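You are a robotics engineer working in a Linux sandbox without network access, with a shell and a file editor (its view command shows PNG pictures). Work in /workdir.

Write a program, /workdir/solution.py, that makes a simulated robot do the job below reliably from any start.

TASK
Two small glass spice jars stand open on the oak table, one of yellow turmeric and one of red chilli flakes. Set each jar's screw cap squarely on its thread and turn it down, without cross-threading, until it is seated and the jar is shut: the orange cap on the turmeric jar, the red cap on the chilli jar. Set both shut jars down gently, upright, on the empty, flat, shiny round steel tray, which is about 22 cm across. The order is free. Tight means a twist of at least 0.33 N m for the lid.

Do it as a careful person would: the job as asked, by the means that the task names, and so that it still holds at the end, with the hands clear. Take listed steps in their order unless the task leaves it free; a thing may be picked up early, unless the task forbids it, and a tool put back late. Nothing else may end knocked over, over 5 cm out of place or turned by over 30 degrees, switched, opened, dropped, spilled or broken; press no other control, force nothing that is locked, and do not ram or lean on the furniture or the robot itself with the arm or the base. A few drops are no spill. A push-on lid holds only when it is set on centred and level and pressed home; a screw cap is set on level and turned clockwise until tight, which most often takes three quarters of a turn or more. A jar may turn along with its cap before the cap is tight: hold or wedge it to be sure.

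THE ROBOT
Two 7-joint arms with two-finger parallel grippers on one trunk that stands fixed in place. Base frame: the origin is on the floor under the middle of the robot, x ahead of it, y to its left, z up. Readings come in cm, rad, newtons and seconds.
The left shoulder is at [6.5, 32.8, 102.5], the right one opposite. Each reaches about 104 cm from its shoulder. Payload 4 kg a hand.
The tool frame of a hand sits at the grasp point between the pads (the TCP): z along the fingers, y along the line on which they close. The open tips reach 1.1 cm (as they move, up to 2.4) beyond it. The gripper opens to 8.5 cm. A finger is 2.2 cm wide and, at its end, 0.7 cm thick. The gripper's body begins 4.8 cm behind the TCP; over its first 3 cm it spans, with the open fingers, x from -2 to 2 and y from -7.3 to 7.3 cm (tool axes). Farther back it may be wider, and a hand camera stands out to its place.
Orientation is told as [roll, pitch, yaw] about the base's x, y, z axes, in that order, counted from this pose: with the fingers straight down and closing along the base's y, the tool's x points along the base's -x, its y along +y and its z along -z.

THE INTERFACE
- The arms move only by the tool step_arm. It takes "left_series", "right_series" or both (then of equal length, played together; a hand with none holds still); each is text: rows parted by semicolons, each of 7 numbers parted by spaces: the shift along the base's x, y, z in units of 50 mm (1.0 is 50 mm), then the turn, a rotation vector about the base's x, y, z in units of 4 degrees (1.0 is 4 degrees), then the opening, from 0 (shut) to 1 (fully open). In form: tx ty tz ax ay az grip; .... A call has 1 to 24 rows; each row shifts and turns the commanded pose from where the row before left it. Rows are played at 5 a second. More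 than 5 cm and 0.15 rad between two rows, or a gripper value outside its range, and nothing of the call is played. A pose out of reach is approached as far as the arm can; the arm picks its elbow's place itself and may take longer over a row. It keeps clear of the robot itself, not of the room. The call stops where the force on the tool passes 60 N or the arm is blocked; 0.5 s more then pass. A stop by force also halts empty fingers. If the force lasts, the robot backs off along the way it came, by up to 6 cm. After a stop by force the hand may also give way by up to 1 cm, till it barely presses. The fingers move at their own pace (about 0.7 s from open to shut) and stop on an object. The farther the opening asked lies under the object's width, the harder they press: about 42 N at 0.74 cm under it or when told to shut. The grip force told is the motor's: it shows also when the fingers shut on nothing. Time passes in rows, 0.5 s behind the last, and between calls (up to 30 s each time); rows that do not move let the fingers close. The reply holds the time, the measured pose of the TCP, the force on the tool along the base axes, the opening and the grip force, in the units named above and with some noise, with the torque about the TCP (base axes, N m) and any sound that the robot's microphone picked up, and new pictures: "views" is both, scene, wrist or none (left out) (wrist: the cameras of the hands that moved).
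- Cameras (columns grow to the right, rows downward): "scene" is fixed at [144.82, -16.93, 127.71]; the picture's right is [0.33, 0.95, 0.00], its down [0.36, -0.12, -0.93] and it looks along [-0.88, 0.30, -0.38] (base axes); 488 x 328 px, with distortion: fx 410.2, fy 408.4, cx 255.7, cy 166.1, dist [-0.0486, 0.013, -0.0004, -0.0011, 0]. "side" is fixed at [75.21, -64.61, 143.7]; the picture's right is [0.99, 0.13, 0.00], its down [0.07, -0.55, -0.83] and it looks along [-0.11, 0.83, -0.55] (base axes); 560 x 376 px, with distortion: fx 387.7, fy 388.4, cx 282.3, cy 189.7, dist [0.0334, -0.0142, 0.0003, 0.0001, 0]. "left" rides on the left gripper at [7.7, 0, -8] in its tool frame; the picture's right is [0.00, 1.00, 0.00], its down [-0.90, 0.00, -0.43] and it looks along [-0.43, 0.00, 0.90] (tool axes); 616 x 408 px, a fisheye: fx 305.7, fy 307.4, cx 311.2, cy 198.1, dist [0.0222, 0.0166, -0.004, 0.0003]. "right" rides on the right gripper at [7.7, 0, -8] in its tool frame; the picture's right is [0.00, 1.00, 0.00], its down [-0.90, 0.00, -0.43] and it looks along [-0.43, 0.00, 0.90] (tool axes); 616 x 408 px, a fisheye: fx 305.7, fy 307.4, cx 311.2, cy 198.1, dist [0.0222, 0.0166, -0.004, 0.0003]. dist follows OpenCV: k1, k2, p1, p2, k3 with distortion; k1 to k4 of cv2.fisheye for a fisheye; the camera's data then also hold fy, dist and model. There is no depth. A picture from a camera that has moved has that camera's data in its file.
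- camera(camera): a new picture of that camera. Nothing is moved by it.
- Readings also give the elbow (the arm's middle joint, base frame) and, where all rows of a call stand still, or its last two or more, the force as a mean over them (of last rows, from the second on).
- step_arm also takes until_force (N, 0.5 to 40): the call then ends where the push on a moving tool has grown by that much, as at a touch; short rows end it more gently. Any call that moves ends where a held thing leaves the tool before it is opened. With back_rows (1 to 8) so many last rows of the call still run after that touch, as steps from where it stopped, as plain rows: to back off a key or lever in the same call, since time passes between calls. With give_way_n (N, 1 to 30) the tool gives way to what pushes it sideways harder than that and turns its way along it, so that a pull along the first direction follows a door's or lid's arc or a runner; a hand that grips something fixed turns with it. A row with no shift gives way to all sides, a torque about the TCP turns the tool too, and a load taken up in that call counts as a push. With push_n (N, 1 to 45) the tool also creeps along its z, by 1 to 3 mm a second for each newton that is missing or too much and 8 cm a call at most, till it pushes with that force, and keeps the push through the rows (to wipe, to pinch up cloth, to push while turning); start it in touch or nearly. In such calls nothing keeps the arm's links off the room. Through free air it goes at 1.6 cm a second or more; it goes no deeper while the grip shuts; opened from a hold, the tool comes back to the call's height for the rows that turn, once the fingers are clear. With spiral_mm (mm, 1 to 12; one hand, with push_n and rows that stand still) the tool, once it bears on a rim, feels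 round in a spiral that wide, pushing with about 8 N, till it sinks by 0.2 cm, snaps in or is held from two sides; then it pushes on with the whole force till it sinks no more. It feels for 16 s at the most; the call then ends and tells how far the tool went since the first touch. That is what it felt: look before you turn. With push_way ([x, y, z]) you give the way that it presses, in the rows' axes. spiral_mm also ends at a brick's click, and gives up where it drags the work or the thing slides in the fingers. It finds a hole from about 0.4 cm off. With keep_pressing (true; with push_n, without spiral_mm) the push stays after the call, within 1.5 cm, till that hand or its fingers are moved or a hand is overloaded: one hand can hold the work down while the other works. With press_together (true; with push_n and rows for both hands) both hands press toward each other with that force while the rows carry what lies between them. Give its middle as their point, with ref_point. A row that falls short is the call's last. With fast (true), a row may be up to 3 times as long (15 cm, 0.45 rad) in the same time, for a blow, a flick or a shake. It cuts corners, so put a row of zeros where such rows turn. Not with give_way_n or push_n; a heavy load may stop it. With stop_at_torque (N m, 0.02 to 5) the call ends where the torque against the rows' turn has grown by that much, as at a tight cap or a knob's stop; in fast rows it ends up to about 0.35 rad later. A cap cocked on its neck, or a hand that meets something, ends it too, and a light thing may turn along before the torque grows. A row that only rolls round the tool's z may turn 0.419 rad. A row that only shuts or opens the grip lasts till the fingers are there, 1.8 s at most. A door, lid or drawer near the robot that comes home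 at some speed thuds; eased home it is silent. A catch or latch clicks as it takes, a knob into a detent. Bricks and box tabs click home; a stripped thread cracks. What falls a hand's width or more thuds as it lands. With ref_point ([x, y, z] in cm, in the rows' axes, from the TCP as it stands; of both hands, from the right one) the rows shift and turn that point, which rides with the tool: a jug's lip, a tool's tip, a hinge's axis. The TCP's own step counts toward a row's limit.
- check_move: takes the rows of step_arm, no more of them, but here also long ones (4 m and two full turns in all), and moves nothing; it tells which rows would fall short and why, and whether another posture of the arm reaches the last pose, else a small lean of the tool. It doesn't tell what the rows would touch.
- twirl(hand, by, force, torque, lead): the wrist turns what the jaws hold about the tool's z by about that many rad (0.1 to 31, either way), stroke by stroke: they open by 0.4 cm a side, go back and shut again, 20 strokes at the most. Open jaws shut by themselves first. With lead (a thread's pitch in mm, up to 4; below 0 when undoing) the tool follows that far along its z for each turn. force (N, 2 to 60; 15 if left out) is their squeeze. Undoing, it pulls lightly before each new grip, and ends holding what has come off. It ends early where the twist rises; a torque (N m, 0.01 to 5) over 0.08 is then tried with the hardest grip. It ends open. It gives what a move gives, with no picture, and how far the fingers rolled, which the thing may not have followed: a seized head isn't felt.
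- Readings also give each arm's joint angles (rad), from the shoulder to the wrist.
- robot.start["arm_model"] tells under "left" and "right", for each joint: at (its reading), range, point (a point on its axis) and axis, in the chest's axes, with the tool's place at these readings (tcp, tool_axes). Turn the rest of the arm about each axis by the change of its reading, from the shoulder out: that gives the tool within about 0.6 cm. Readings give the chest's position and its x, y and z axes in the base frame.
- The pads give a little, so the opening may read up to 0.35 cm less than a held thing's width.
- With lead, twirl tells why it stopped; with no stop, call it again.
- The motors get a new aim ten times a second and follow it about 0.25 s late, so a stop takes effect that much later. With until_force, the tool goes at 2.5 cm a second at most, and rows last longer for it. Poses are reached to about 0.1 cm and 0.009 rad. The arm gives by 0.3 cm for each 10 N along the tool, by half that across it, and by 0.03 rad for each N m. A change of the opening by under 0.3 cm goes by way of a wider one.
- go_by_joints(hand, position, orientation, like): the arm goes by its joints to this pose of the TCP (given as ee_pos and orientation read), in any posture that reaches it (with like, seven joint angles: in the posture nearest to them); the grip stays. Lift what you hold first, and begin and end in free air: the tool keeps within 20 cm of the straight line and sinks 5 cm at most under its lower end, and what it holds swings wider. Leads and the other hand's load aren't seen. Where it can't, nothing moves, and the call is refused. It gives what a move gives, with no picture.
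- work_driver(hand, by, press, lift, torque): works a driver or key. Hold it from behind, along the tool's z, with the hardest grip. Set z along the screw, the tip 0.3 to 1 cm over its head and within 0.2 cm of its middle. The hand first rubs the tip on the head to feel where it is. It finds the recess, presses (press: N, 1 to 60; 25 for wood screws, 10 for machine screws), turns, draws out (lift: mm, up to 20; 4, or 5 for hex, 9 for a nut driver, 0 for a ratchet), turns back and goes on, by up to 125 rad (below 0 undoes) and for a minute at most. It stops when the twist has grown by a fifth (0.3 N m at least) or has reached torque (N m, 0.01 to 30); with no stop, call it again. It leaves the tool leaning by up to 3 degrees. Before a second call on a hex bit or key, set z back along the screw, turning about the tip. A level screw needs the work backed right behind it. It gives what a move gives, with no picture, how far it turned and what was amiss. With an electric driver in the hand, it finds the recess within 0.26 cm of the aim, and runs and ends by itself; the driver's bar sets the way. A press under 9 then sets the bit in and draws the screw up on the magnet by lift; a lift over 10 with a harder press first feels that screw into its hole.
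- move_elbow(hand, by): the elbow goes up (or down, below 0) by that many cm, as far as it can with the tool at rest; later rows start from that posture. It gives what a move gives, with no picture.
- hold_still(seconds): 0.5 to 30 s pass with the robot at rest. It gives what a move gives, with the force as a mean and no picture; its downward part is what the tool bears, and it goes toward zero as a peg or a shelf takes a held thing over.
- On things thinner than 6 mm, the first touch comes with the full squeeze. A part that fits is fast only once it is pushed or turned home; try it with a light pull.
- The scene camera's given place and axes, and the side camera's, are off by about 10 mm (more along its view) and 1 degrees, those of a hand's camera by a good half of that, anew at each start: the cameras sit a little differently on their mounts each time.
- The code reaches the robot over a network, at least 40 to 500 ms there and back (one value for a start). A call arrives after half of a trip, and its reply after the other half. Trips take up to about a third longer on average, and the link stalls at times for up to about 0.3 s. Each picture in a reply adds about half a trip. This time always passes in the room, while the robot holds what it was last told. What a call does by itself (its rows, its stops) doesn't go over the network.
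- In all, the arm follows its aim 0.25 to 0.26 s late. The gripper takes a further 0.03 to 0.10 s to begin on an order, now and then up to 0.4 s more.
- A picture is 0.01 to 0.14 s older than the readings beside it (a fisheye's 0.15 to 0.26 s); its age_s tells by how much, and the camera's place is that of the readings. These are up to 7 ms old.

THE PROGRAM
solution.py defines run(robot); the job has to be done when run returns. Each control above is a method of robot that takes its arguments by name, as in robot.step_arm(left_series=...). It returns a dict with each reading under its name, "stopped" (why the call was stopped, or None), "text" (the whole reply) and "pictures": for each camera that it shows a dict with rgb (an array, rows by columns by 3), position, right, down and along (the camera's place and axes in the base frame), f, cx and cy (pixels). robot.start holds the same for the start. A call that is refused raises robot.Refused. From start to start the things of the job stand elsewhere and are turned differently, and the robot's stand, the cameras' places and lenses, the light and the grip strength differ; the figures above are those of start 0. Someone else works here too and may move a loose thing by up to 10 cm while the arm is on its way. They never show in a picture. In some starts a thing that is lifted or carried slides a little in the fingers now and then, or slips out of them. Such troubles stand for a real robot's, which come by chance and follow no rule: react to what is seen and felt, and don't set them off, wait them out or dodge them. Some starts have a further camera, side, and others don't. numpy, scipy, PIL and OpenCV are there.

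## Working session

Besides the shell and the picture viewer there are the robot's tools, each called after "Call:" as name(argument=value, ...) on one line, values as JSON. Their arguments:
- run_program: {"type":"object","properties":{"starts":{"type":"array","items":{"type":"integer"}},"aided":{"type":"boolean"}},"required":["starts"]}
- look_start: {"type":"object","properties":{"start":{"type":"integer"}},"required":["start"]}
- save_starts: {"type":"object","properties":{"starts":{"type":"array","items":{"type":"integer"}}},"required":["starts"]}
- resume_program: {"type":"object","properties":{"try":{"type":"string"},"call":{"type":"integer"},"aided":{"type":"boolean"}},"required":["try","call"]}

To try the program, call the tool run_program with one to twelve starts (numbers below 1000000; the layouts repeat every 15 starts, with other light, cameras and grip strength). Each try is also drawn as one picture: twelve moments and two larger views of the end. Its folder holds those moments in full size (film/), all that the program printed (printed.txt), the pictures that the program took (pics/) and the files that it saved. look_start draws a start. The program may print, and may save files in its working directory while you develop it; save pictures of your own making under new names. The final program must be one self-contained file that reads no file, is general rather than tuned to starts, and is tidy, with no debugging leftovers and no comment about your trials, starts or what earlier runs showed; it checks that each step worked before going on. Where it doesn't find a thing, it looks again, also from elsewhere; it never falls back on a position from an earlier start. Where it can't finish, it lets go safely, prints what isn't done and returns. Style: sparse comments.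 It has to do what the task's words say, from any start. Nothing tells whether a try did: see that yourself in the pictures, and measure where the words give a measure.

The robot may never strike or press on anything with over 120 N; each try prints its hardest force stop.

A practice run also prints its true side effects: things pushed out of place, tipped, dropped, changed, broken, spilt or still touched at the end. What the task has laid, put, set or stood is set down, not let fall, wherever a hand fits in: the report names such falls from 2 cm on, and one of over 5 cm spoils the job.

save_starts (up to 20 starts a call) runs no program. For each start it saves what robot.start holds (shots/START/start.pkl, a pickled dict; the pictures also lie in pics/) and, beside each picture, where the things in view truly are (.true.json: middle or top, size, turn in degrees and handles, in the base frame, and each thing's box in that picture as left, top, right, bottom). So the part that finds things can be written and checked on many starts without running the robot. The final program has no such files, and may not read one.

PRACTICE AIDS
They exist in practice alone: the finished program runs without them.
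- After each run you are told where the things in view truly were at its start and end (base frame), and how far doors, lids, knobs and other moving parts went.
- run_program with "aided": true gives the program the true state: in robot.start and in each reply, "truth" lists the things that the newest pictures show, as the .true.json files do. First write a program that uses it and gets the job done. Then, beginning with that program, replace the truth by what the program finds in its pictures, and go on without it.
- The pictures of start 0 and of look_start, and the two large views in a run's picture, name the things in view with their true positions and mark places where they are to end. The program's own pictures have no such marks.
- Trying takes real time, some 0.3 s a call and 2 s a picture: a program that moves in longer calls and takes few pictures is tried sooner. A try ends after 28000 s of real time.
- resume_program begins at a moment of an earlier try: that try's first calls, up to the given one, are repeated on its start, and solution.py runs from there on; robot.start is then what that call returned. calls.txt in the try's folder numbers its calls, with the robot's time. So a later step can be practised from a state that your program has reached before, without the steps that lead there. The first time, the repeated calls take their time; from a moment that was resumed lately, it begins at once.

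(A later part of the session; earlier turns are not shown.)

View /workdir/dev/all_scene.png

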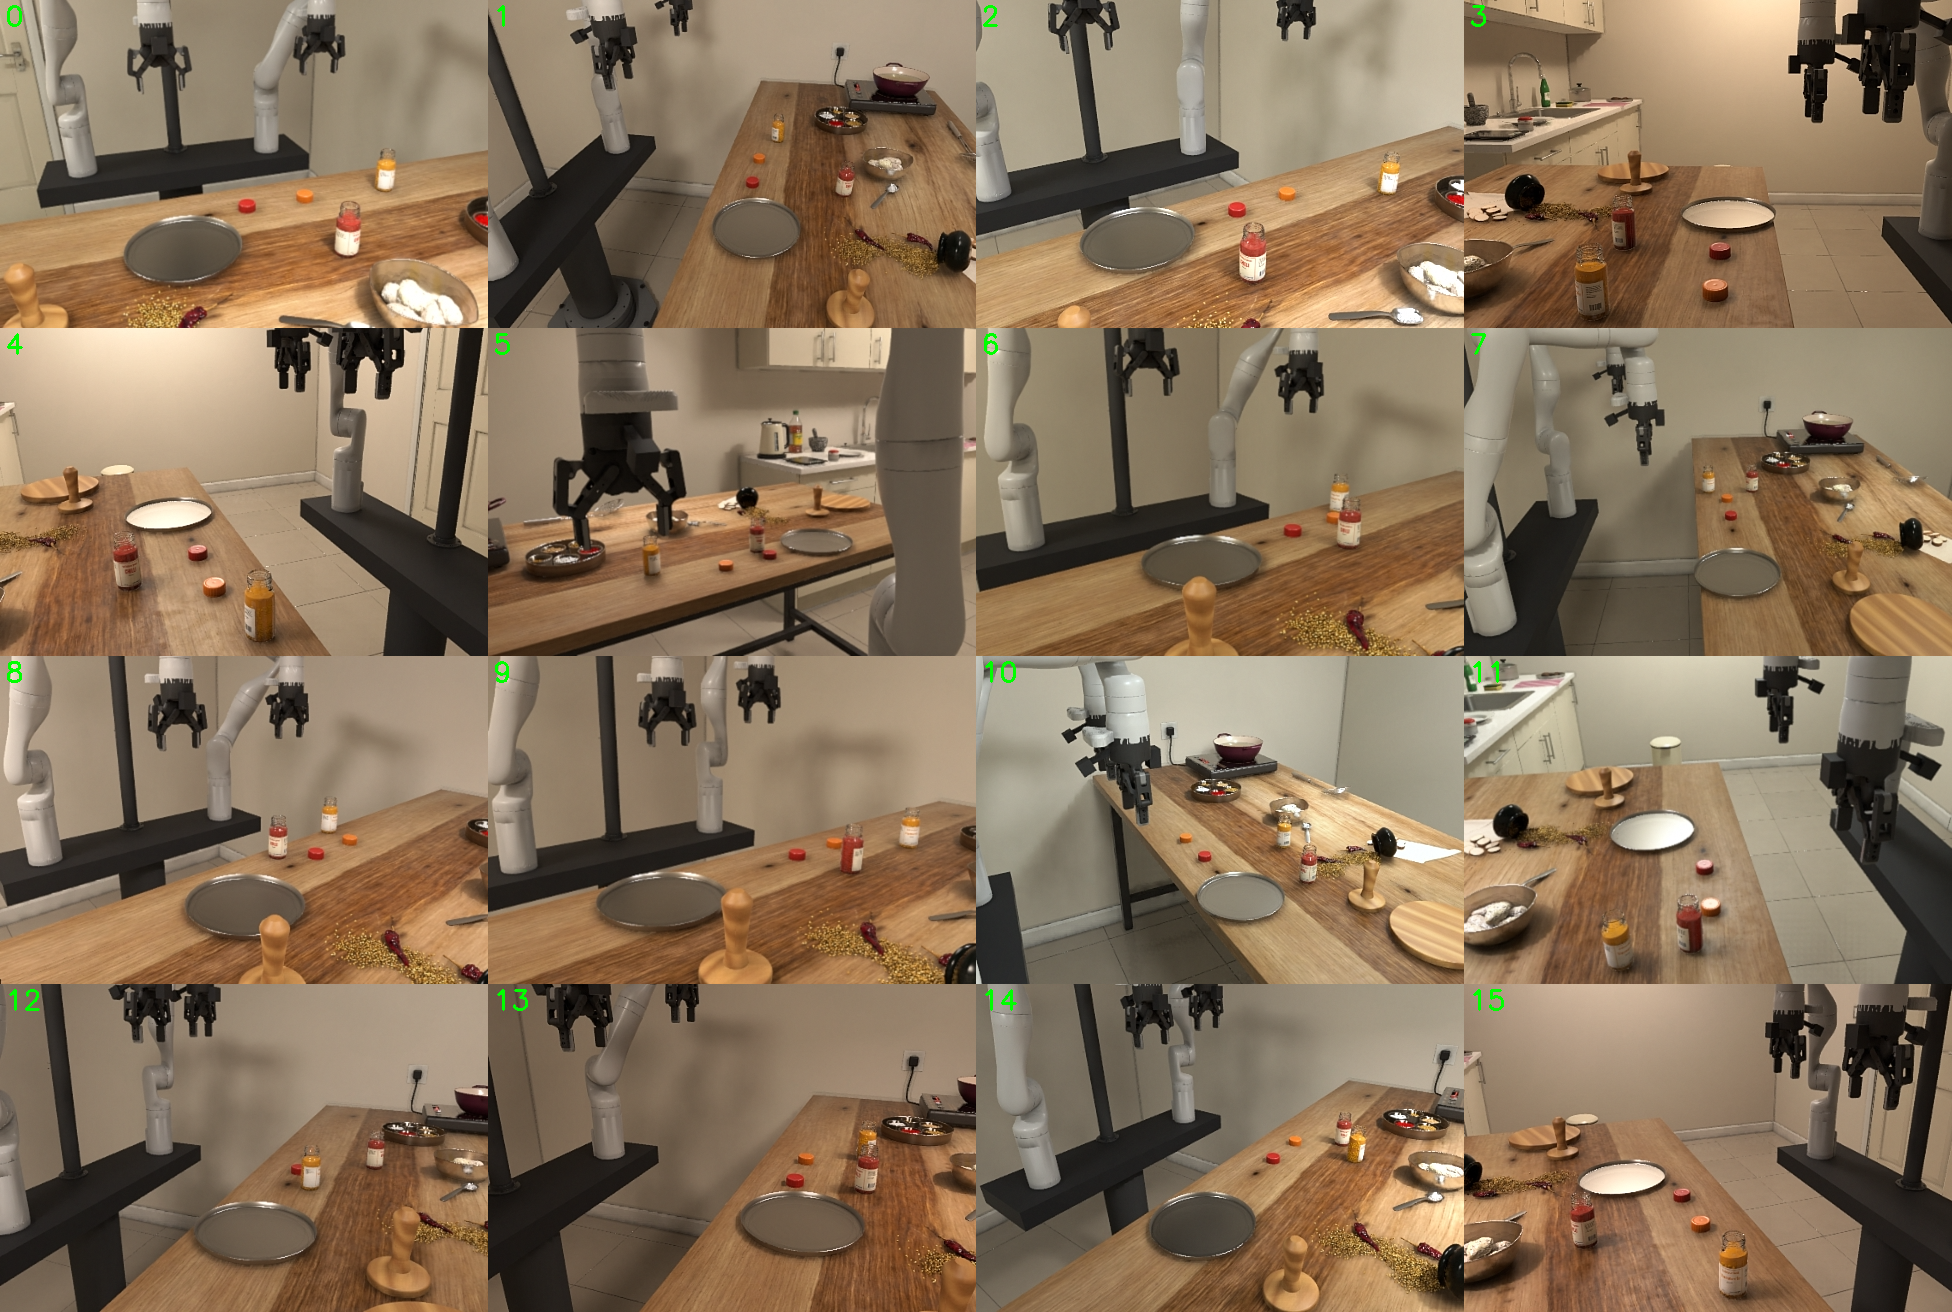

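View /workdir/dev/all_side.png

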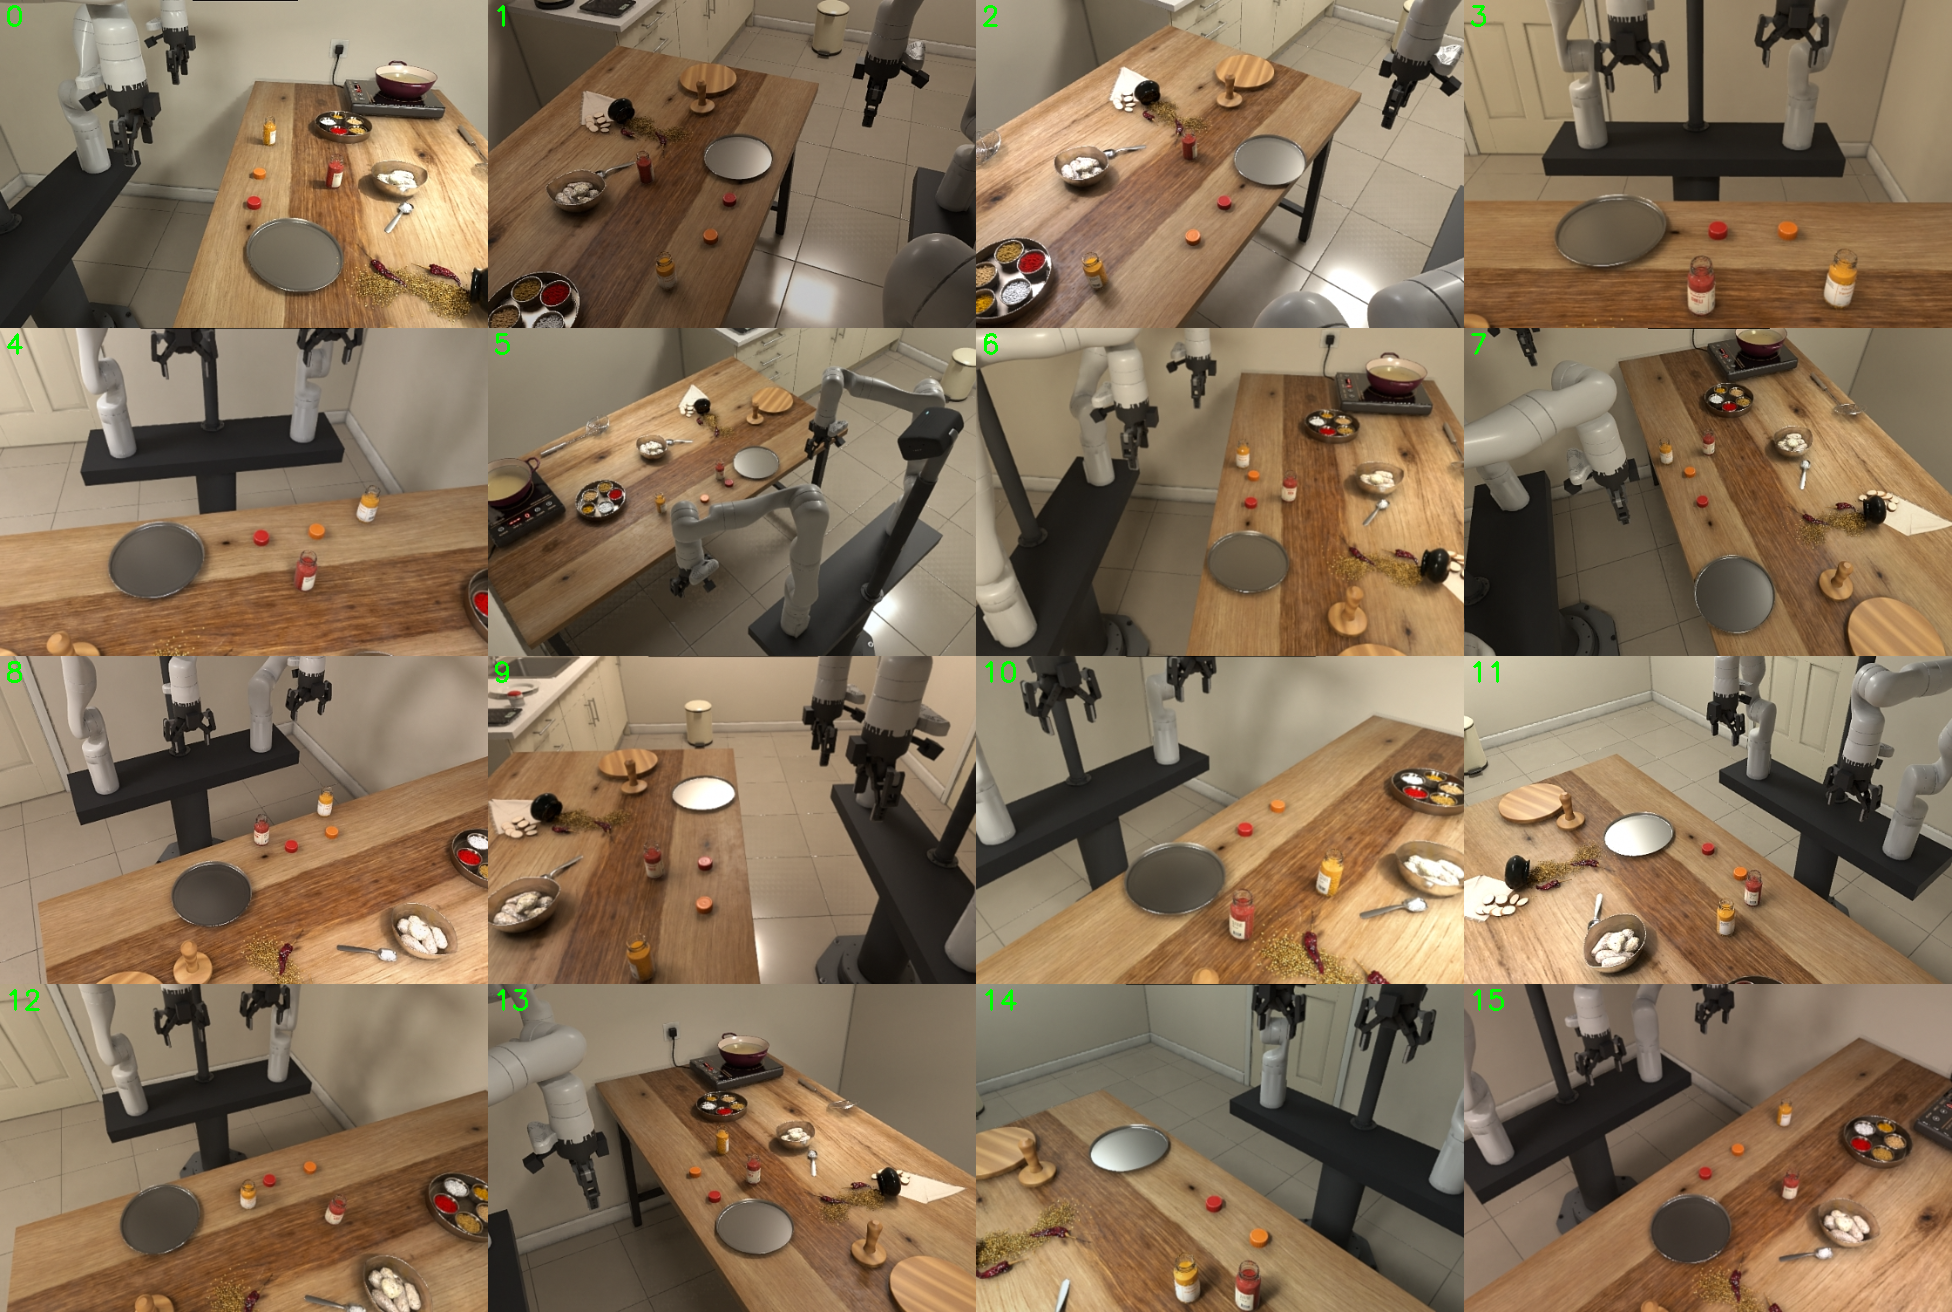

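```bash
cd /workdir; python3 -c "
import pickle, numpy as np, cv2
def crop(s,cam,x0,y0,w,h,k=4):
    d=pickle.load(open(f'shots/{s}/start.pkl','rb'))
    im=d['pictures'][cam]['rgb'][y0:y0+h,x0:x0+w,::-1]
    im=(255*(im/255.)**0.6).astype(np.uint8)
    return cv2.resize(im,None,fx=k,fy=k,interpolation=cv2.INTER_CUBIC)
cv2.imwrite('dev/z.png',np.hstack([crop(5,'scene',50,10,160,220,3),crop(13,'side',40,70,150,220,3),crop(10,'scene',70,0,140,220,3),crop(9,'side',350,0,190,220,3)]))
"
```

```text
(no output)
```

View /workdir/dev/z.png

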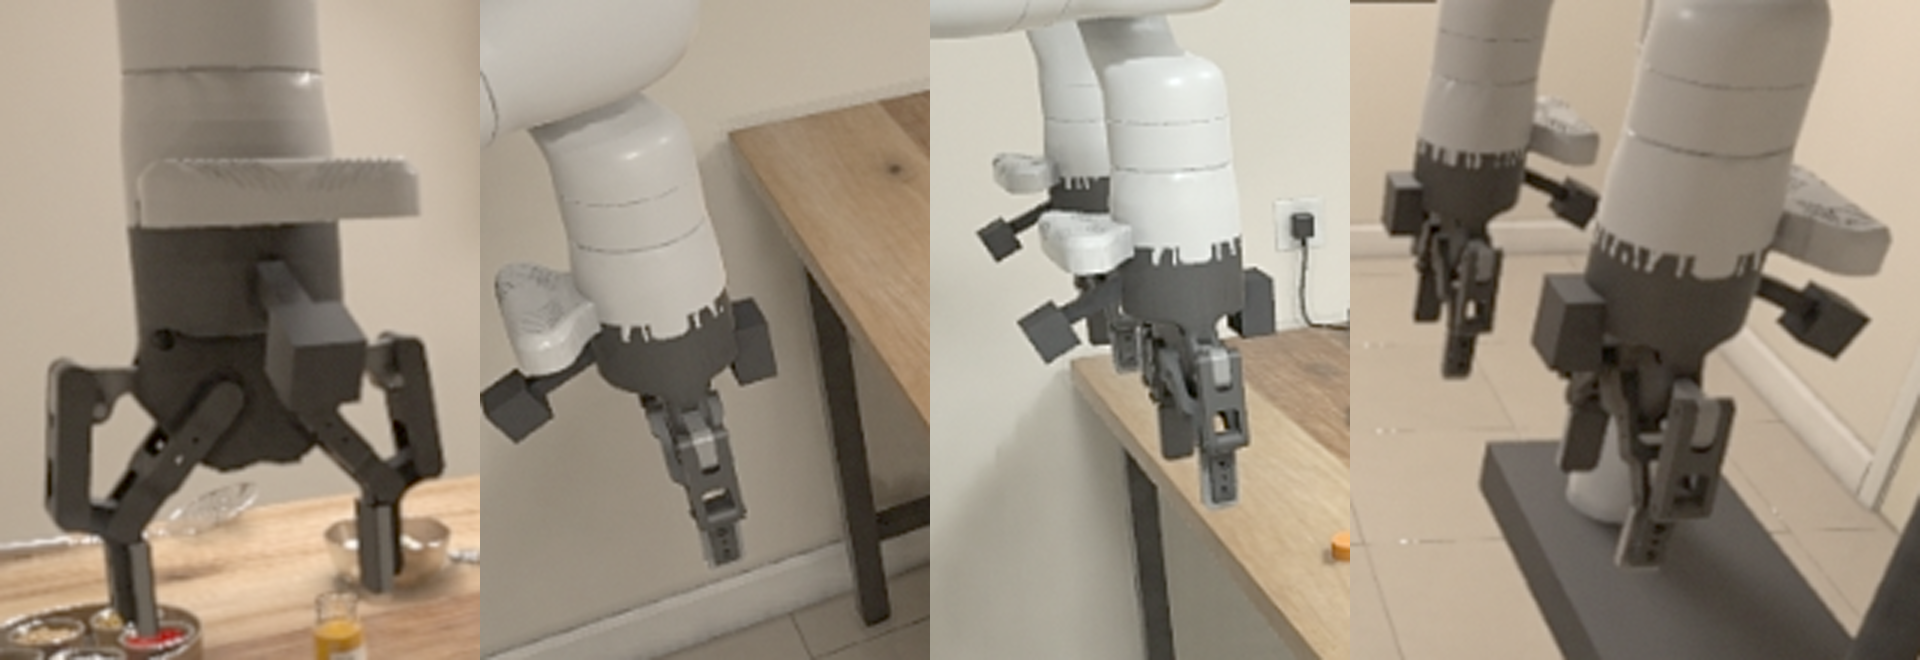

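```bash
cd /workdir; cat > dev/lib0.py <<'EOF'
import pickle
import numpy as np
import cv2
from scipy.spatial.transform import Rotation as Rot
np.set_printoptions(precision=3, suppress=True, linewidth=200)
R0 = np.diag([-1.0, 1.0, -1.0])

def frame(heading, tilt):
    h, t = np.radians(heading), np.radians(tilt)
    z = np.array([np.sin(t) * np.cos(h), np.sin(t) * np.sin(h), -np.cos(t)])
    x = np.array([np.cos(t) * np.cos(h), np.cos(t) * np.sin(h), np.sin(t)])
    return np.column_stack([x, np.cross(z, x), z])

def rpy(R):
    return Rot.from_matrix(R @ R0.T).as_euler('xyz')

class Bot:
    def __init__(s, robot):
        s.r = robot; s.last = dict(robot.start); s.grip = {'left': 1.0, 'right': 1.0}; s.shots = []
        s.truth = {}
        s.note(robot.start)
    def note(s, rep):
        s.last.update(rep)
        return rep
    def pose(s, h):
        return np.array(s.last[h + '_ee_pos']), Rot.from_euler('xyz', s.last[h + '_orientation']).as_matrix() @ R0
    def rows(s, d, w, n, g):
        return ';'.join([' '.join('%.5f' % v for v in [*(np.array(d) / n / 5), *(np.degrees(w) / n / 4), g])] * n)
    def step(s, h, d=(0,0,0), w=(0,0,0), g=None, n=None, v=3.0, a=0.12, **kw):
        if g is not None: s.grip[h] = g
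        if n is None: n = int(max(1, np.ceil(np.linalg.norm(d) / v), np.ceil(np.linalg.norm(w) / a)))
        k = int(np.ceil(n / 24))
        for i in range(k):
            rep = s.note(s.r.step_arm(**{h + '_series': s.rows(np.array(d) / k, np.array(w) / k, int(np.ceil(n / k)), s.grip[h])}, **kw))
            if rep['stopped']:
                print('STOP', h, rep['stopped']); break
        return rep
    def move(s, h, p, R=None, **kw):
        p0, Ra = s.pose(h)
        w = np.zeros(3) if R is None else Rot.from_matrix(R @ Ra.T).as_rotvec()
        return s.step(h, np.array(p) - p0, w, **kw)
    def show(s, h, tag=''):
        L = s.last
        print(tag, h, 't', L['time'], 'p', L[h + '_ee_pos'], 'o', L[h + '_orientation'], 'q', L[h + '_joint angles'], 'F', L[h + '_force'], 'T', L[h + '_wrist_torque'], 'w', L[h + '_width'], L[h + '_finger_force'])
    def shot(s, cam, tag=''):
        rep = s.r.camera(camera=cam)
        pic = rep['pictures'][cam]
        s.shots.append(dict(tag=tag, cam=cam, pic=pic, truth=rep.get('truth'), pose=s.pose(cam) if cam in s.grip else None))
        return rep
    def save(s):
        pickle.dump(s.shots, open('shots.pkl', 'wb'))
EOF
cat > dev/e1.py <<'EOF'
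def run(robot):
    b = Bot(robot)
    print(robot.start.get('truth'))
    for h, sg in (('left', 1), ('right', -1)):
        rep = b.move(h, [42, 28 * sg, 118]); b.show(h)
        rep = b.step(h, w=[0, 0, sg * np.pi], a=0.4); b.show(h)
        rep = b.move(h, [55, 22 * sg, 118], frame(0, 45)); b.show(h)
        print(rep['text'])
        rep = b.shot(h, 's45'); print({k: v for k, v in rep.items() if k != 'pictures'})
        rep = b.move(h, [62, 22 * sg, 112], frame(0, 60)); b.show(h)
        b.shot(h, 's60')
        rep = b.move(h, [60, 22 * sg, 112], frame(0, 75)); b.show(h)
        b.shot(h, 's75')
    print(robot.check_move(left_series='8 0 0 0 0 0 1;4 0 0 0 0 0 1'))
    b.shot('scene'); b.shot('side')
    b.save()
EOF
cat dev/lib0.py dev/e1.py > solution.py
```

```text
(no output)
```

Call:
run_program(starts=[0], aided=true)

```text
start 0: the program ran to its end; ended at 27 s after 19 calls; force stops 0; side effects: none; picture: runs/002_start0/film.png
truly, at the start (base frame, cm): turmeric jar middle [69.3, 40.6, 90.0], turned 144.0 degrees; chilli jar middle [89.9, 18.3, 90.0], turned 117.0 degrees; masala box lid middle [79.1, -9.8, 85.6], turned 91.0 degrees; lid middle [68.0, 6.0, 85.9], turned -90.0 degrees; lid middle [68.0, 20.0, 85.9], turned -90.0 degrees
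truly, at the end (base frame, cm): turmeric jar middle [69.3, 40.6, 90.0], turned 144.0 degrees; chilli jar middle [89.9, 18.3, 90.0], turned 117.0 degrees; masala box lid middle [79.1, -9.8, 85.6], turned 91.0 degrees; lid middle [68.0, 20.0, 85.9], turned -90.0 degrees; lid middle [68.0, 6.0, 85.9], turned -90.0 degrees; wooden tikki presser middle [93.0, -33.5, 90.8], turned -90.0 degrees
.45, 0.73, -0.616]
right_elbow: [4.82, -34.99, 144.72]
right joints allow a turn about the tool's z of: [2.443, -3.665]
chest position: [0.02, -0.0, 102.47]
chest axes: [[1.0, 0.0, 0.0], [0.0, 1.0, 0.0], [0.0, 0.0, 1.0]]
{'stopped': None, 'text': 'taken', 'taken': '', 'truth': [{'name': 'turmeric jar', 'centre': [69.3, 40.6, 90.0], 'size': [4.3, 4.3, 10.0], 'yaw': 144.0, 'tilt': 0, 'foot_top_z': [85.0, 95.0]}, {'name': 'chilli jar', 'centre': [89.9, 18.3, 90.0], 'size': [4.3, 4.3, 10.0], 'yaw': 117.0, 'tilt': 0, 'foot_top_z': [85.0, 95.0]}, {'name': 'masala box lid', 'centre': [79.1, -9.8, 85.6], 'size': [21.8, 21.8, 1.2], 'yaw': 91.0, 'tilt': 0, 'foot_top_z': [85.0, 86.2]}, {'name': 'lid', 'centre': [68.0, 20.0, 85.9], 'size': [3.9, 3.9, 1.8], 'yaw': -90.0, 'tilt': 0, 'foot_top_z': [85.0, 86.8]}, {'name': 'lid', 'centre': [68.0, 6.0, 85.9], 'size': [3.9, 3.9, 1.8], 'yaw': -90.0, 'tilt': 0, 'foot_top_z': [85.0, 86.8]}]}
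 right t 23.7 p [61.97, -21.92, 111.95] o [-0.007, 1.052, 3.131] q [0.836, 0.112, 0.525, 2.042, 1.628, 0.244, -1.843] F [-0.5, -0.2, 0.5] T [-0.01, 0.01, 0.02] w 8.49 0.1
 right t 25.9 p [60.03, -22.07, 112.05] o [0.007, 1.306, -3.133] q [0.654, 0.143, 0.264, 2.297, 2.517, 0.661, -2.77] F [0.8, -0.2, -0.3] T [-0.03, -0.04, -0.01] w 8.49 0.1
{'stopped': None, 'text': 'left hand would fall short: row 2 (row 2: joint 1 at its end (1 is at the shoulder); short by 15.8 cm and 0.0 rad; no clear posture reaches the last pose from here)', 'left hand would fall short': 'row 2 (row 2: joint 1 at its end (1 is at the shoulder); short by 15.8 cm and 0.0 rad; no clear posture reaches the last pose from here)', 'truth': [{'name': 'turmeric jar', 'centre': [69.3, 40.6, 90.0], 'size': [4.3, 4.3, 10.0], 'yaw': 144.0, 'tilt': 0, 'foot_top_z': [85.0, 95.0]}, {'name': 'chilli jar', 'centre': [89.9, 18.3, 90.0], 'size': [4.3, 4.3, 10.0], 'yaw': 117.0, 'tilt': 0, 'foot_top_z': [85.0, 95.0]}, {'name': 'masala box lid', 'centre': [79.1, -9.8, 85.6], 'size': [21.8, 21.8, 1.2], 'yaw': 91.0, 'tilt': 0, 'foot_top_z': [85.0, 86.2]}, {'name': 'lid', 'centre': [68.0, 20.0, 85.9], 'size': [3.9, 3.9, 1.8], 'yaw': -90.0, 'tilt': 0, 'foot_top_z': [85.0, 86.8]}, {'name': 'lid', 'centre': [68.0, 6.0, 85.9], 'size': [3.9, 3.9, 1.8], 'yaw': -90.0, 'tilt': 0, 'foot_top_z': [85.0, 86.8]}, {'name': 'wooden tikki presser', 'centre': [93.0, -33.5, 90.8], 'size': [9.0, 9.0, 11.6], 'yaw': -90.0, 'tilt': 0, 'foot_top_z': [85.0, 96.6], 'handles': [[93.0, -33.5, 92.5]]}], 'pictures': {}}
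```

```bash
cd /workdir; ls runs/002_start0 runs/002_start0/pics; cut -c1-260 runs/002_start0/printed.txt; cat runs/002_start0/calls.txt | cut -c1-200; cat > dev/sheet.py <<'EOF'
import sys, glob, cv2, numpy as np
def sheet(files, out, cols=3, w=616, h=408):
    ims=[]
    for f in files:
        im=cv2.imread(f) if isinstance(f,str) else f
        im=cv2.resize(im,(w,h),interpolation=cv2.INTER_AREA if im.shape[1]>w else cv2.INTER_CUBIC).copy()
        if isinstance(f,str): cv2.putText(im,f.split('/')[-1][:-4],(5,18),0,0.55,(0,255,0),1)
        ims.append(im)
    while len(ims)%cols: ims.append(np.zeros_like(ims[0]))
    cv2.imwrite(out,np.vstack([np.hstack(ims[i:i+cols]) for i in range(0,len(ims),cols)]))
if __name__=='__main__':
    cols=int(sys.argv[1]); sheet(sys.argv[2:],'/workdir/dev/z.png',cols)
EOF
python3 dev/sheet.py 3 $(ls runs/002_start0/pics/*.png | grep -v 000_)
```

```text
runs/002_start0:
calls.txt
film
film.png
pics
printed.txt
shots.pkl
solution.py

runs/002_start0/pics:
000_left.json
000_left.png
000_right.json
000_right.png
000_scene.json
000_scene.png
000_side.json
000_side.png
005_left.json
005_left.png
008_left.json
008_left.png
010_left.json
010_left.png
015_right.json
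015_right.png
017_right.json
017_right.png
020_right.json
020_right.png
022_scene.json
022_scene.png
023_side.json
023_side.png
[{'name': 'turmeric jar', 'centre': [69.3, 40.6, 90.0], 'size': [4.3, 4.3, 10.0], 'yaw': 144.0, 'tilt': 0, 'foot_top_z': [85.0, 95.0]}, {'name': 'chilli jar', 'centre': [89.9, 18.3, 90.0], 'size': [4.3, 4.3, 10.0], 'yaw': 117.0, 'tilt': 0, 'foot_top_z': [85.0,
 left t 1.4 p [42.01, 28.02, 117.98] o [0.002, 0.0, 0.0] q [2.224, -0.396, 1.567, 1.323, 0.408, 1.801, 2.583] F [0.0, 0.8, -0.2] T [0.01, 0.0, 0.01] w 8.53 0.1
 left t 5.2 p [41.98, 28.0, 117.99] o [0.002, 0.0, 3.14] q [2.531, -0.15, 2.304, 1.318, 0.11, 1.723, -0.204] F [-0.6, 0.0, 0.6] T [0.0, 0.01, -0.01] w 8.53 0.1
 left t 7.5 p [55.06, 22.01, 118.05] o [-0.002, 0.787, -3.138] q [2.464, 0.12, 2.264, 1.784, 0.124, 0.668, -0.305] F [-0.3, 0.2, 0.2] T [-0.01, -0.01, 0.02] w 8.53 0.0
time: 7.5
left_ee_pos: [55.06, 22.01, 118.05]
left_orientation: [-0.002, 0.787, -3.138]
left_force: [-0.3, 0.2, 0.2]
left_wrist_torque: [-0.01, -0.01, 0.02]
left_width: 8.53
left_finger_force: 0.0
left_joint angles: [2.464, 0.12, 2.264, 1.784, 0.124, 0.668, -0.305]
left_elbow: [2.79, 28.34, 144.09]
right_ee_pos: [45.29, -7.86, 108.99]
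right_orientation: [0.0, 0.0, 0.0]
right_force: [0.3, -0.5, 0.4]
right_wrist_torque: [-0.02, 0.01, -0.01]
right_width: 8.49
right_finger_force: 0.0
right_joint angles: [0.344, 0.396, -0.354, 1.246, 0.134, 1.522, 2.461]
right_elbow: [21.14, -27.96, 141.45]
left joints allow a turn about the tool's z of: [3.491, -3.84]
chest position: [0.02, -0.0, 102.47]
chest axes: [[1.0, 0.0, 0.0], [0.0, 1.0, 0.0], [0.0, 0.0, 1.0]]
{'stopped': None, 'text': 'taken', 'taken': '', 'truth': [{'name': 'turmeric jar', 'centre': [69.3, 40.6, 90.0], 'size': [4.3, 4.3, 10.0], 'yaw': 144.0, 'tilt': 0, 'foot_top_z': [85.0, 95.0]}, {'name': 'chilli jar', 'centre': [89.9, 18.3, 90.0], 'size': [4.3, 
 left t 10.4 p [61.85, 21.95, 111.98] o [-0.004, 1.044, 3.138] q [2.461, -0.185, 2.012, 2.053, 1.677, 0.468, -1.765] F [-0.1, 1.0, 0.3] T [0.01, 0.03, 0.02] w 8.53 0.1
 left t 12.3 p [60.08, 22.16, 111.93] o [0.002, 1.311, 3.141] q [2.463, -0.361, 1.848, 2.323, 2.332, 0.965, -2.36] F [-0.4, 0.3, 0.4] T [0.0, 0.01, -0.03] w 8.53 0.1
 right t 14.9 p [42.02, -28.05, 118.03] o [0.004, -0.002, -0.002] q [-0.079, 0.134, -0.253, 1.288, 0.03, 1.721, 2.974] F [0.3, -0.2, -0.3] T [0.05, -0.01, 0.0] w 8.49 0.0
 right t 18.8 p [42.03, -27.98, 118.0] o [0.0, -0.002, 3.135] q [0.623, 0.129, 0.592, 1.307, -0.073, 1.728, -0.054] F [-0.3, 0.4, 0.3] T [0.0, 0.03, -0.02] w 8.49 0.0
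 right t 20.9 p [54.96, -22.07, 118.01] o [0.007, 0.784, -3.131] q [0.768, -0.059, 0.367, 1.772, 0.45, 0.73, -0.616] F [0.1, -0.1, 0.1] T [0.03, 0.03, -0.03] w 8.49 0.0
time: 20.9
left_ee_pos: [60.06, 22.1, 111.93]
left_orientation: [-0.003, 1.311, 3.136]
left_force: [-0.5, -0.3, 0.1]
left_wrist_torque: [0.0, -0.02, 0.01]
left_width: 8.53
left_finger_force: 0.1
left_joint angles: [2.466, -0.363, 1.85, 2.323, 2.33, 0.969, -2.358]
left_elbow: [18.14, 41.14, 142.39]
right_ee_pos: [54.96, -22.07, 118.01]
right_orientation: [0.007, 0.784, -3.131]
right_force: [0.1, -0.1, 0.1]
right_wrist_torque: [0.03, 0.03, -0.03]
right_width: 8.49
right_finger_force: 0.0
right_joint angles: [0.768, -0.059, 0.367, 1.772, 0.45, 0.73, -0.616]
right_elbow: [4.82, -34.99, 144.72]
right joints allow a turn about the tool's z of: [2.443, -3.665]
chest position: [0.02, -0.0, 102.47]
chest axes: [[1.0, 0.0, 0.0], [0.0, 1.0, 0.0], [0.0, 0.0, 1.0]]
{'stopped': None, 'text': 'taken', 'taken': '', 'truth': [{'name': 'turmeric jar', 'centre': [69.3, 40.6, 90.0], 'size': [4.3, 4.3, 10.0], 'yaw': 144.0, 'tilt': 0, 'foot_top_z': [85.0, 95.0]}, {'name': 'chilli jar', 'centre': [89.9, 18.3, 90.0], 'size': [4.3, 
 right t 23.7 p [61.97, -21.92, 111.95] o [-0.007, 1.052, 3.131] q [0.836, 0.112, 0.525, 2.042, 1.628, 0.244, -1.843] F [-0.5, -0.2, 0.5] T [-0.01, 0.01, 0.02] w 8.49 0.1
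 right t 25.9 p [60.03, -22.07, 112.05] o [0.007, 1.306, -3.133] q [0.654, 0.143, 0.264, 2.297, 2.517, 0.661, -2.77] F [0.8, -0.2, -0.3] T [-0.03, -0.04, -0.01] w 8.49 0.1
{'stopped': None, 'text': 'left hand would fall short: row 2 (row 2: joint 1 at its end (1 is at the shoulder); short by 15.8 cm and 0.0 rad; no clear posture reaches the last pose from here)', 'left hand would fall short': 'row 2 (row 2: joint 1 at its end (1
1 1.4 s step_arm
2 5.2 s step_arm
3 7.5 s step_arm
4 7.8 s camera
5 10.4 s step_arm
6 10.6 s camera
7 12.3 s step_arm
8 12.5 s camera
9 14.9 s step_arm
10 18.8 s step_arm
11 20.9 s step_arm
12 21.2 s camera
13 23.7 s step_arm
14 24.0 s camera
15 25.9 s step_arm
16 26.1 s camera
17 26.4 s check_move
18 26.7 s camera
19 27.1 s camera
```

View /workdir/dev/z.png

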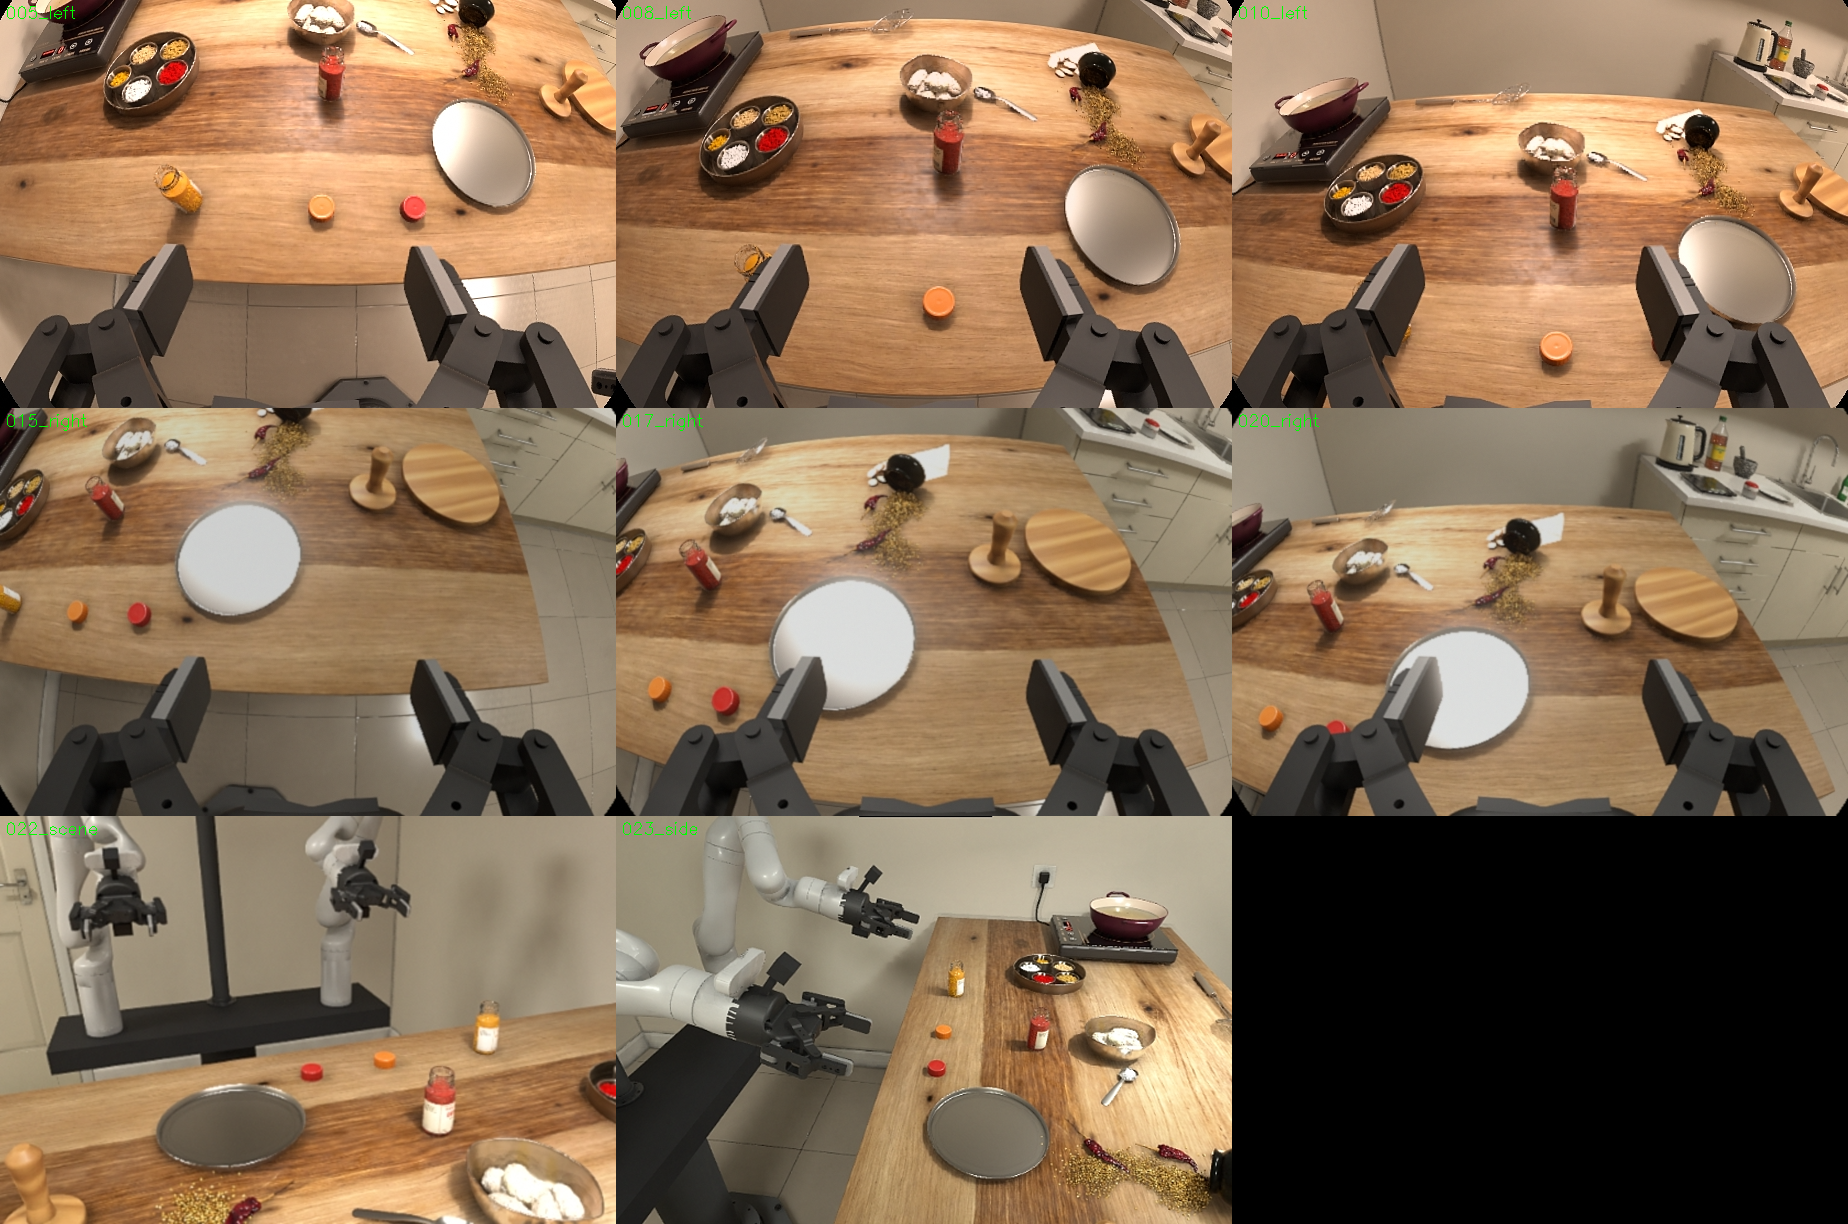

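```bash
cd /workdir; cat > dev/e2.py <<'EOF'
def run(robot):
    b = Bot(robot)
    b.move('left', [45, 25, 112]); 
    b.move('right', [40, -25, 112]); 
    b.step('left', w=[0, 0, np.pi], a=0.4)
    b.step('right', w=[0, 0, -np.pi], a=0.4)
    rep = robot.go_by_joints(hand='right', position=[45, -3, 120], orientation=list(rpy(frame(90, 100)))); b.note(rep); b.show('right')
    print(rep['text'])
    b.shot('right', 'a'); b.shots[-1]['other'] = b.pose('left')
    b.step('left', w=[0, 0, -np.pi / 2], a=0.4)
    b.shot('right', 'b'); b.shots[-1]['other'] = b.pose('left')
    b.step('left', g=0.46, n=4); b.show('left')
    b.shot('right', 'c'); b.shots[-1]['other'] = b.pose('left')
    b.step('left', w=[0, 0, np.pi], a=0.4); b.show('left')
    b.shot('right', 'd'); b.shots[-1]['other'] = b.pose('left')
    b.step('left', g=0.0, n=4); b.show('left')
    b.shot('right', 'e'); b.shots[-1]['other'] = b.pose('left')
    b.shot('left', 'f')
    b.save()
EOF
cat dev/lib0.py dev/e2.py > solution.py
cat > dev/cam.py <<'EOF'
import numpy as np, cv2
def project(pic, P):
    P=np.asarray(P,float); d=P-np.array(pic['position'])
    x,y,z=d@np.array(pic['right']),d@np.array(pic['down']),d@np.array(pic['along'])
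    k=pic['dist']
    if pic['model']=='fisheye':
        r=np.hypot(x,y); t=np.arctan2(r,z); t2=t*t
        s=t*(1+t2*(k[0]+t2*(k[1]+t2*(k[2]+t2*k[3]))))/np.maximum(r,1e-9)
        a,b=x*s,y*s
    else:
        x,y=x/z,y/z; r2=x*x+y*y; s=1+r2*(k[0]+r2*(k[1]+r2*k[4]))
        a=x*s+2*k[2]*x*y+k[3]*(r2+2*x*x); b=y*s+k[2]*(r2+2*y*y)+2*k[3]*x*y
    return np.stack([pic['cx']+pic['f']*a,pic['cy']+pic['fy']*b],-1)
def rect(pic,o,ex,ey,xr,yr,k=20):
    X,Y=np.meshgrid(np.arange(xr[0],xr[1],1/k),np.arange(yr[0],yr[1],1/k))
    uv=project(pic,o+X[...,None]*ex+Y[...,None]*ey).astype(np.float32)
    return cv2.remap(pic['rgb'][:,:,::-1],uv[...,0],uv[...,1],cv2.INTER_CUBIC)
EOF
```

```text
(no output)
```

Call:
run_program(starts=[0], aided=true)

```text
start 0: the program crashed; ended at 11 s after 5 calls; force stops 0; side effects: none; picture: runs/003_start0/film.png
truly, at the start (base frame, cm): turmeric jar middle [69.3, 40.6, 90.0], turned 144.0 degrees; chilli jar middle [89.9, 18.3, 90.0], turned 117.0 degrees; masala box lid middle [79.1, -9.8, 85.6], turned 91.0 degrees; lid middle [68.0, 6.0, 85.9], turned -90.0 degrees; lid middle [68.0, 20.0, 85.9], turned -90.0 degrees
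truly, at the end (base frame, cm): turmeric jar middle [69.3, 40.6, 90.0], turned 144.0 degrees; chilli jar middle [89.9, 18.3, 90.0], turned 117.0 degrees; masala box lid middle [79.1, -9.8, 85.6], turned 91.0 degrees; lid middle [68.0, 20.0, 85.9], turned -90.0 degrees; lid middle [68.0, 6.0, 85.9], turned -90.0 degrees
Traceback (most recent call last):
  File "solution.py", line 58, in run
    rep = robot.go_by_joints(hand='right', position=[45, -3, 120], orientation=list(rpy(frame(90, 100)))); b.note(rep); b.show('right')
Refused: it found no way there; nothing moved
```

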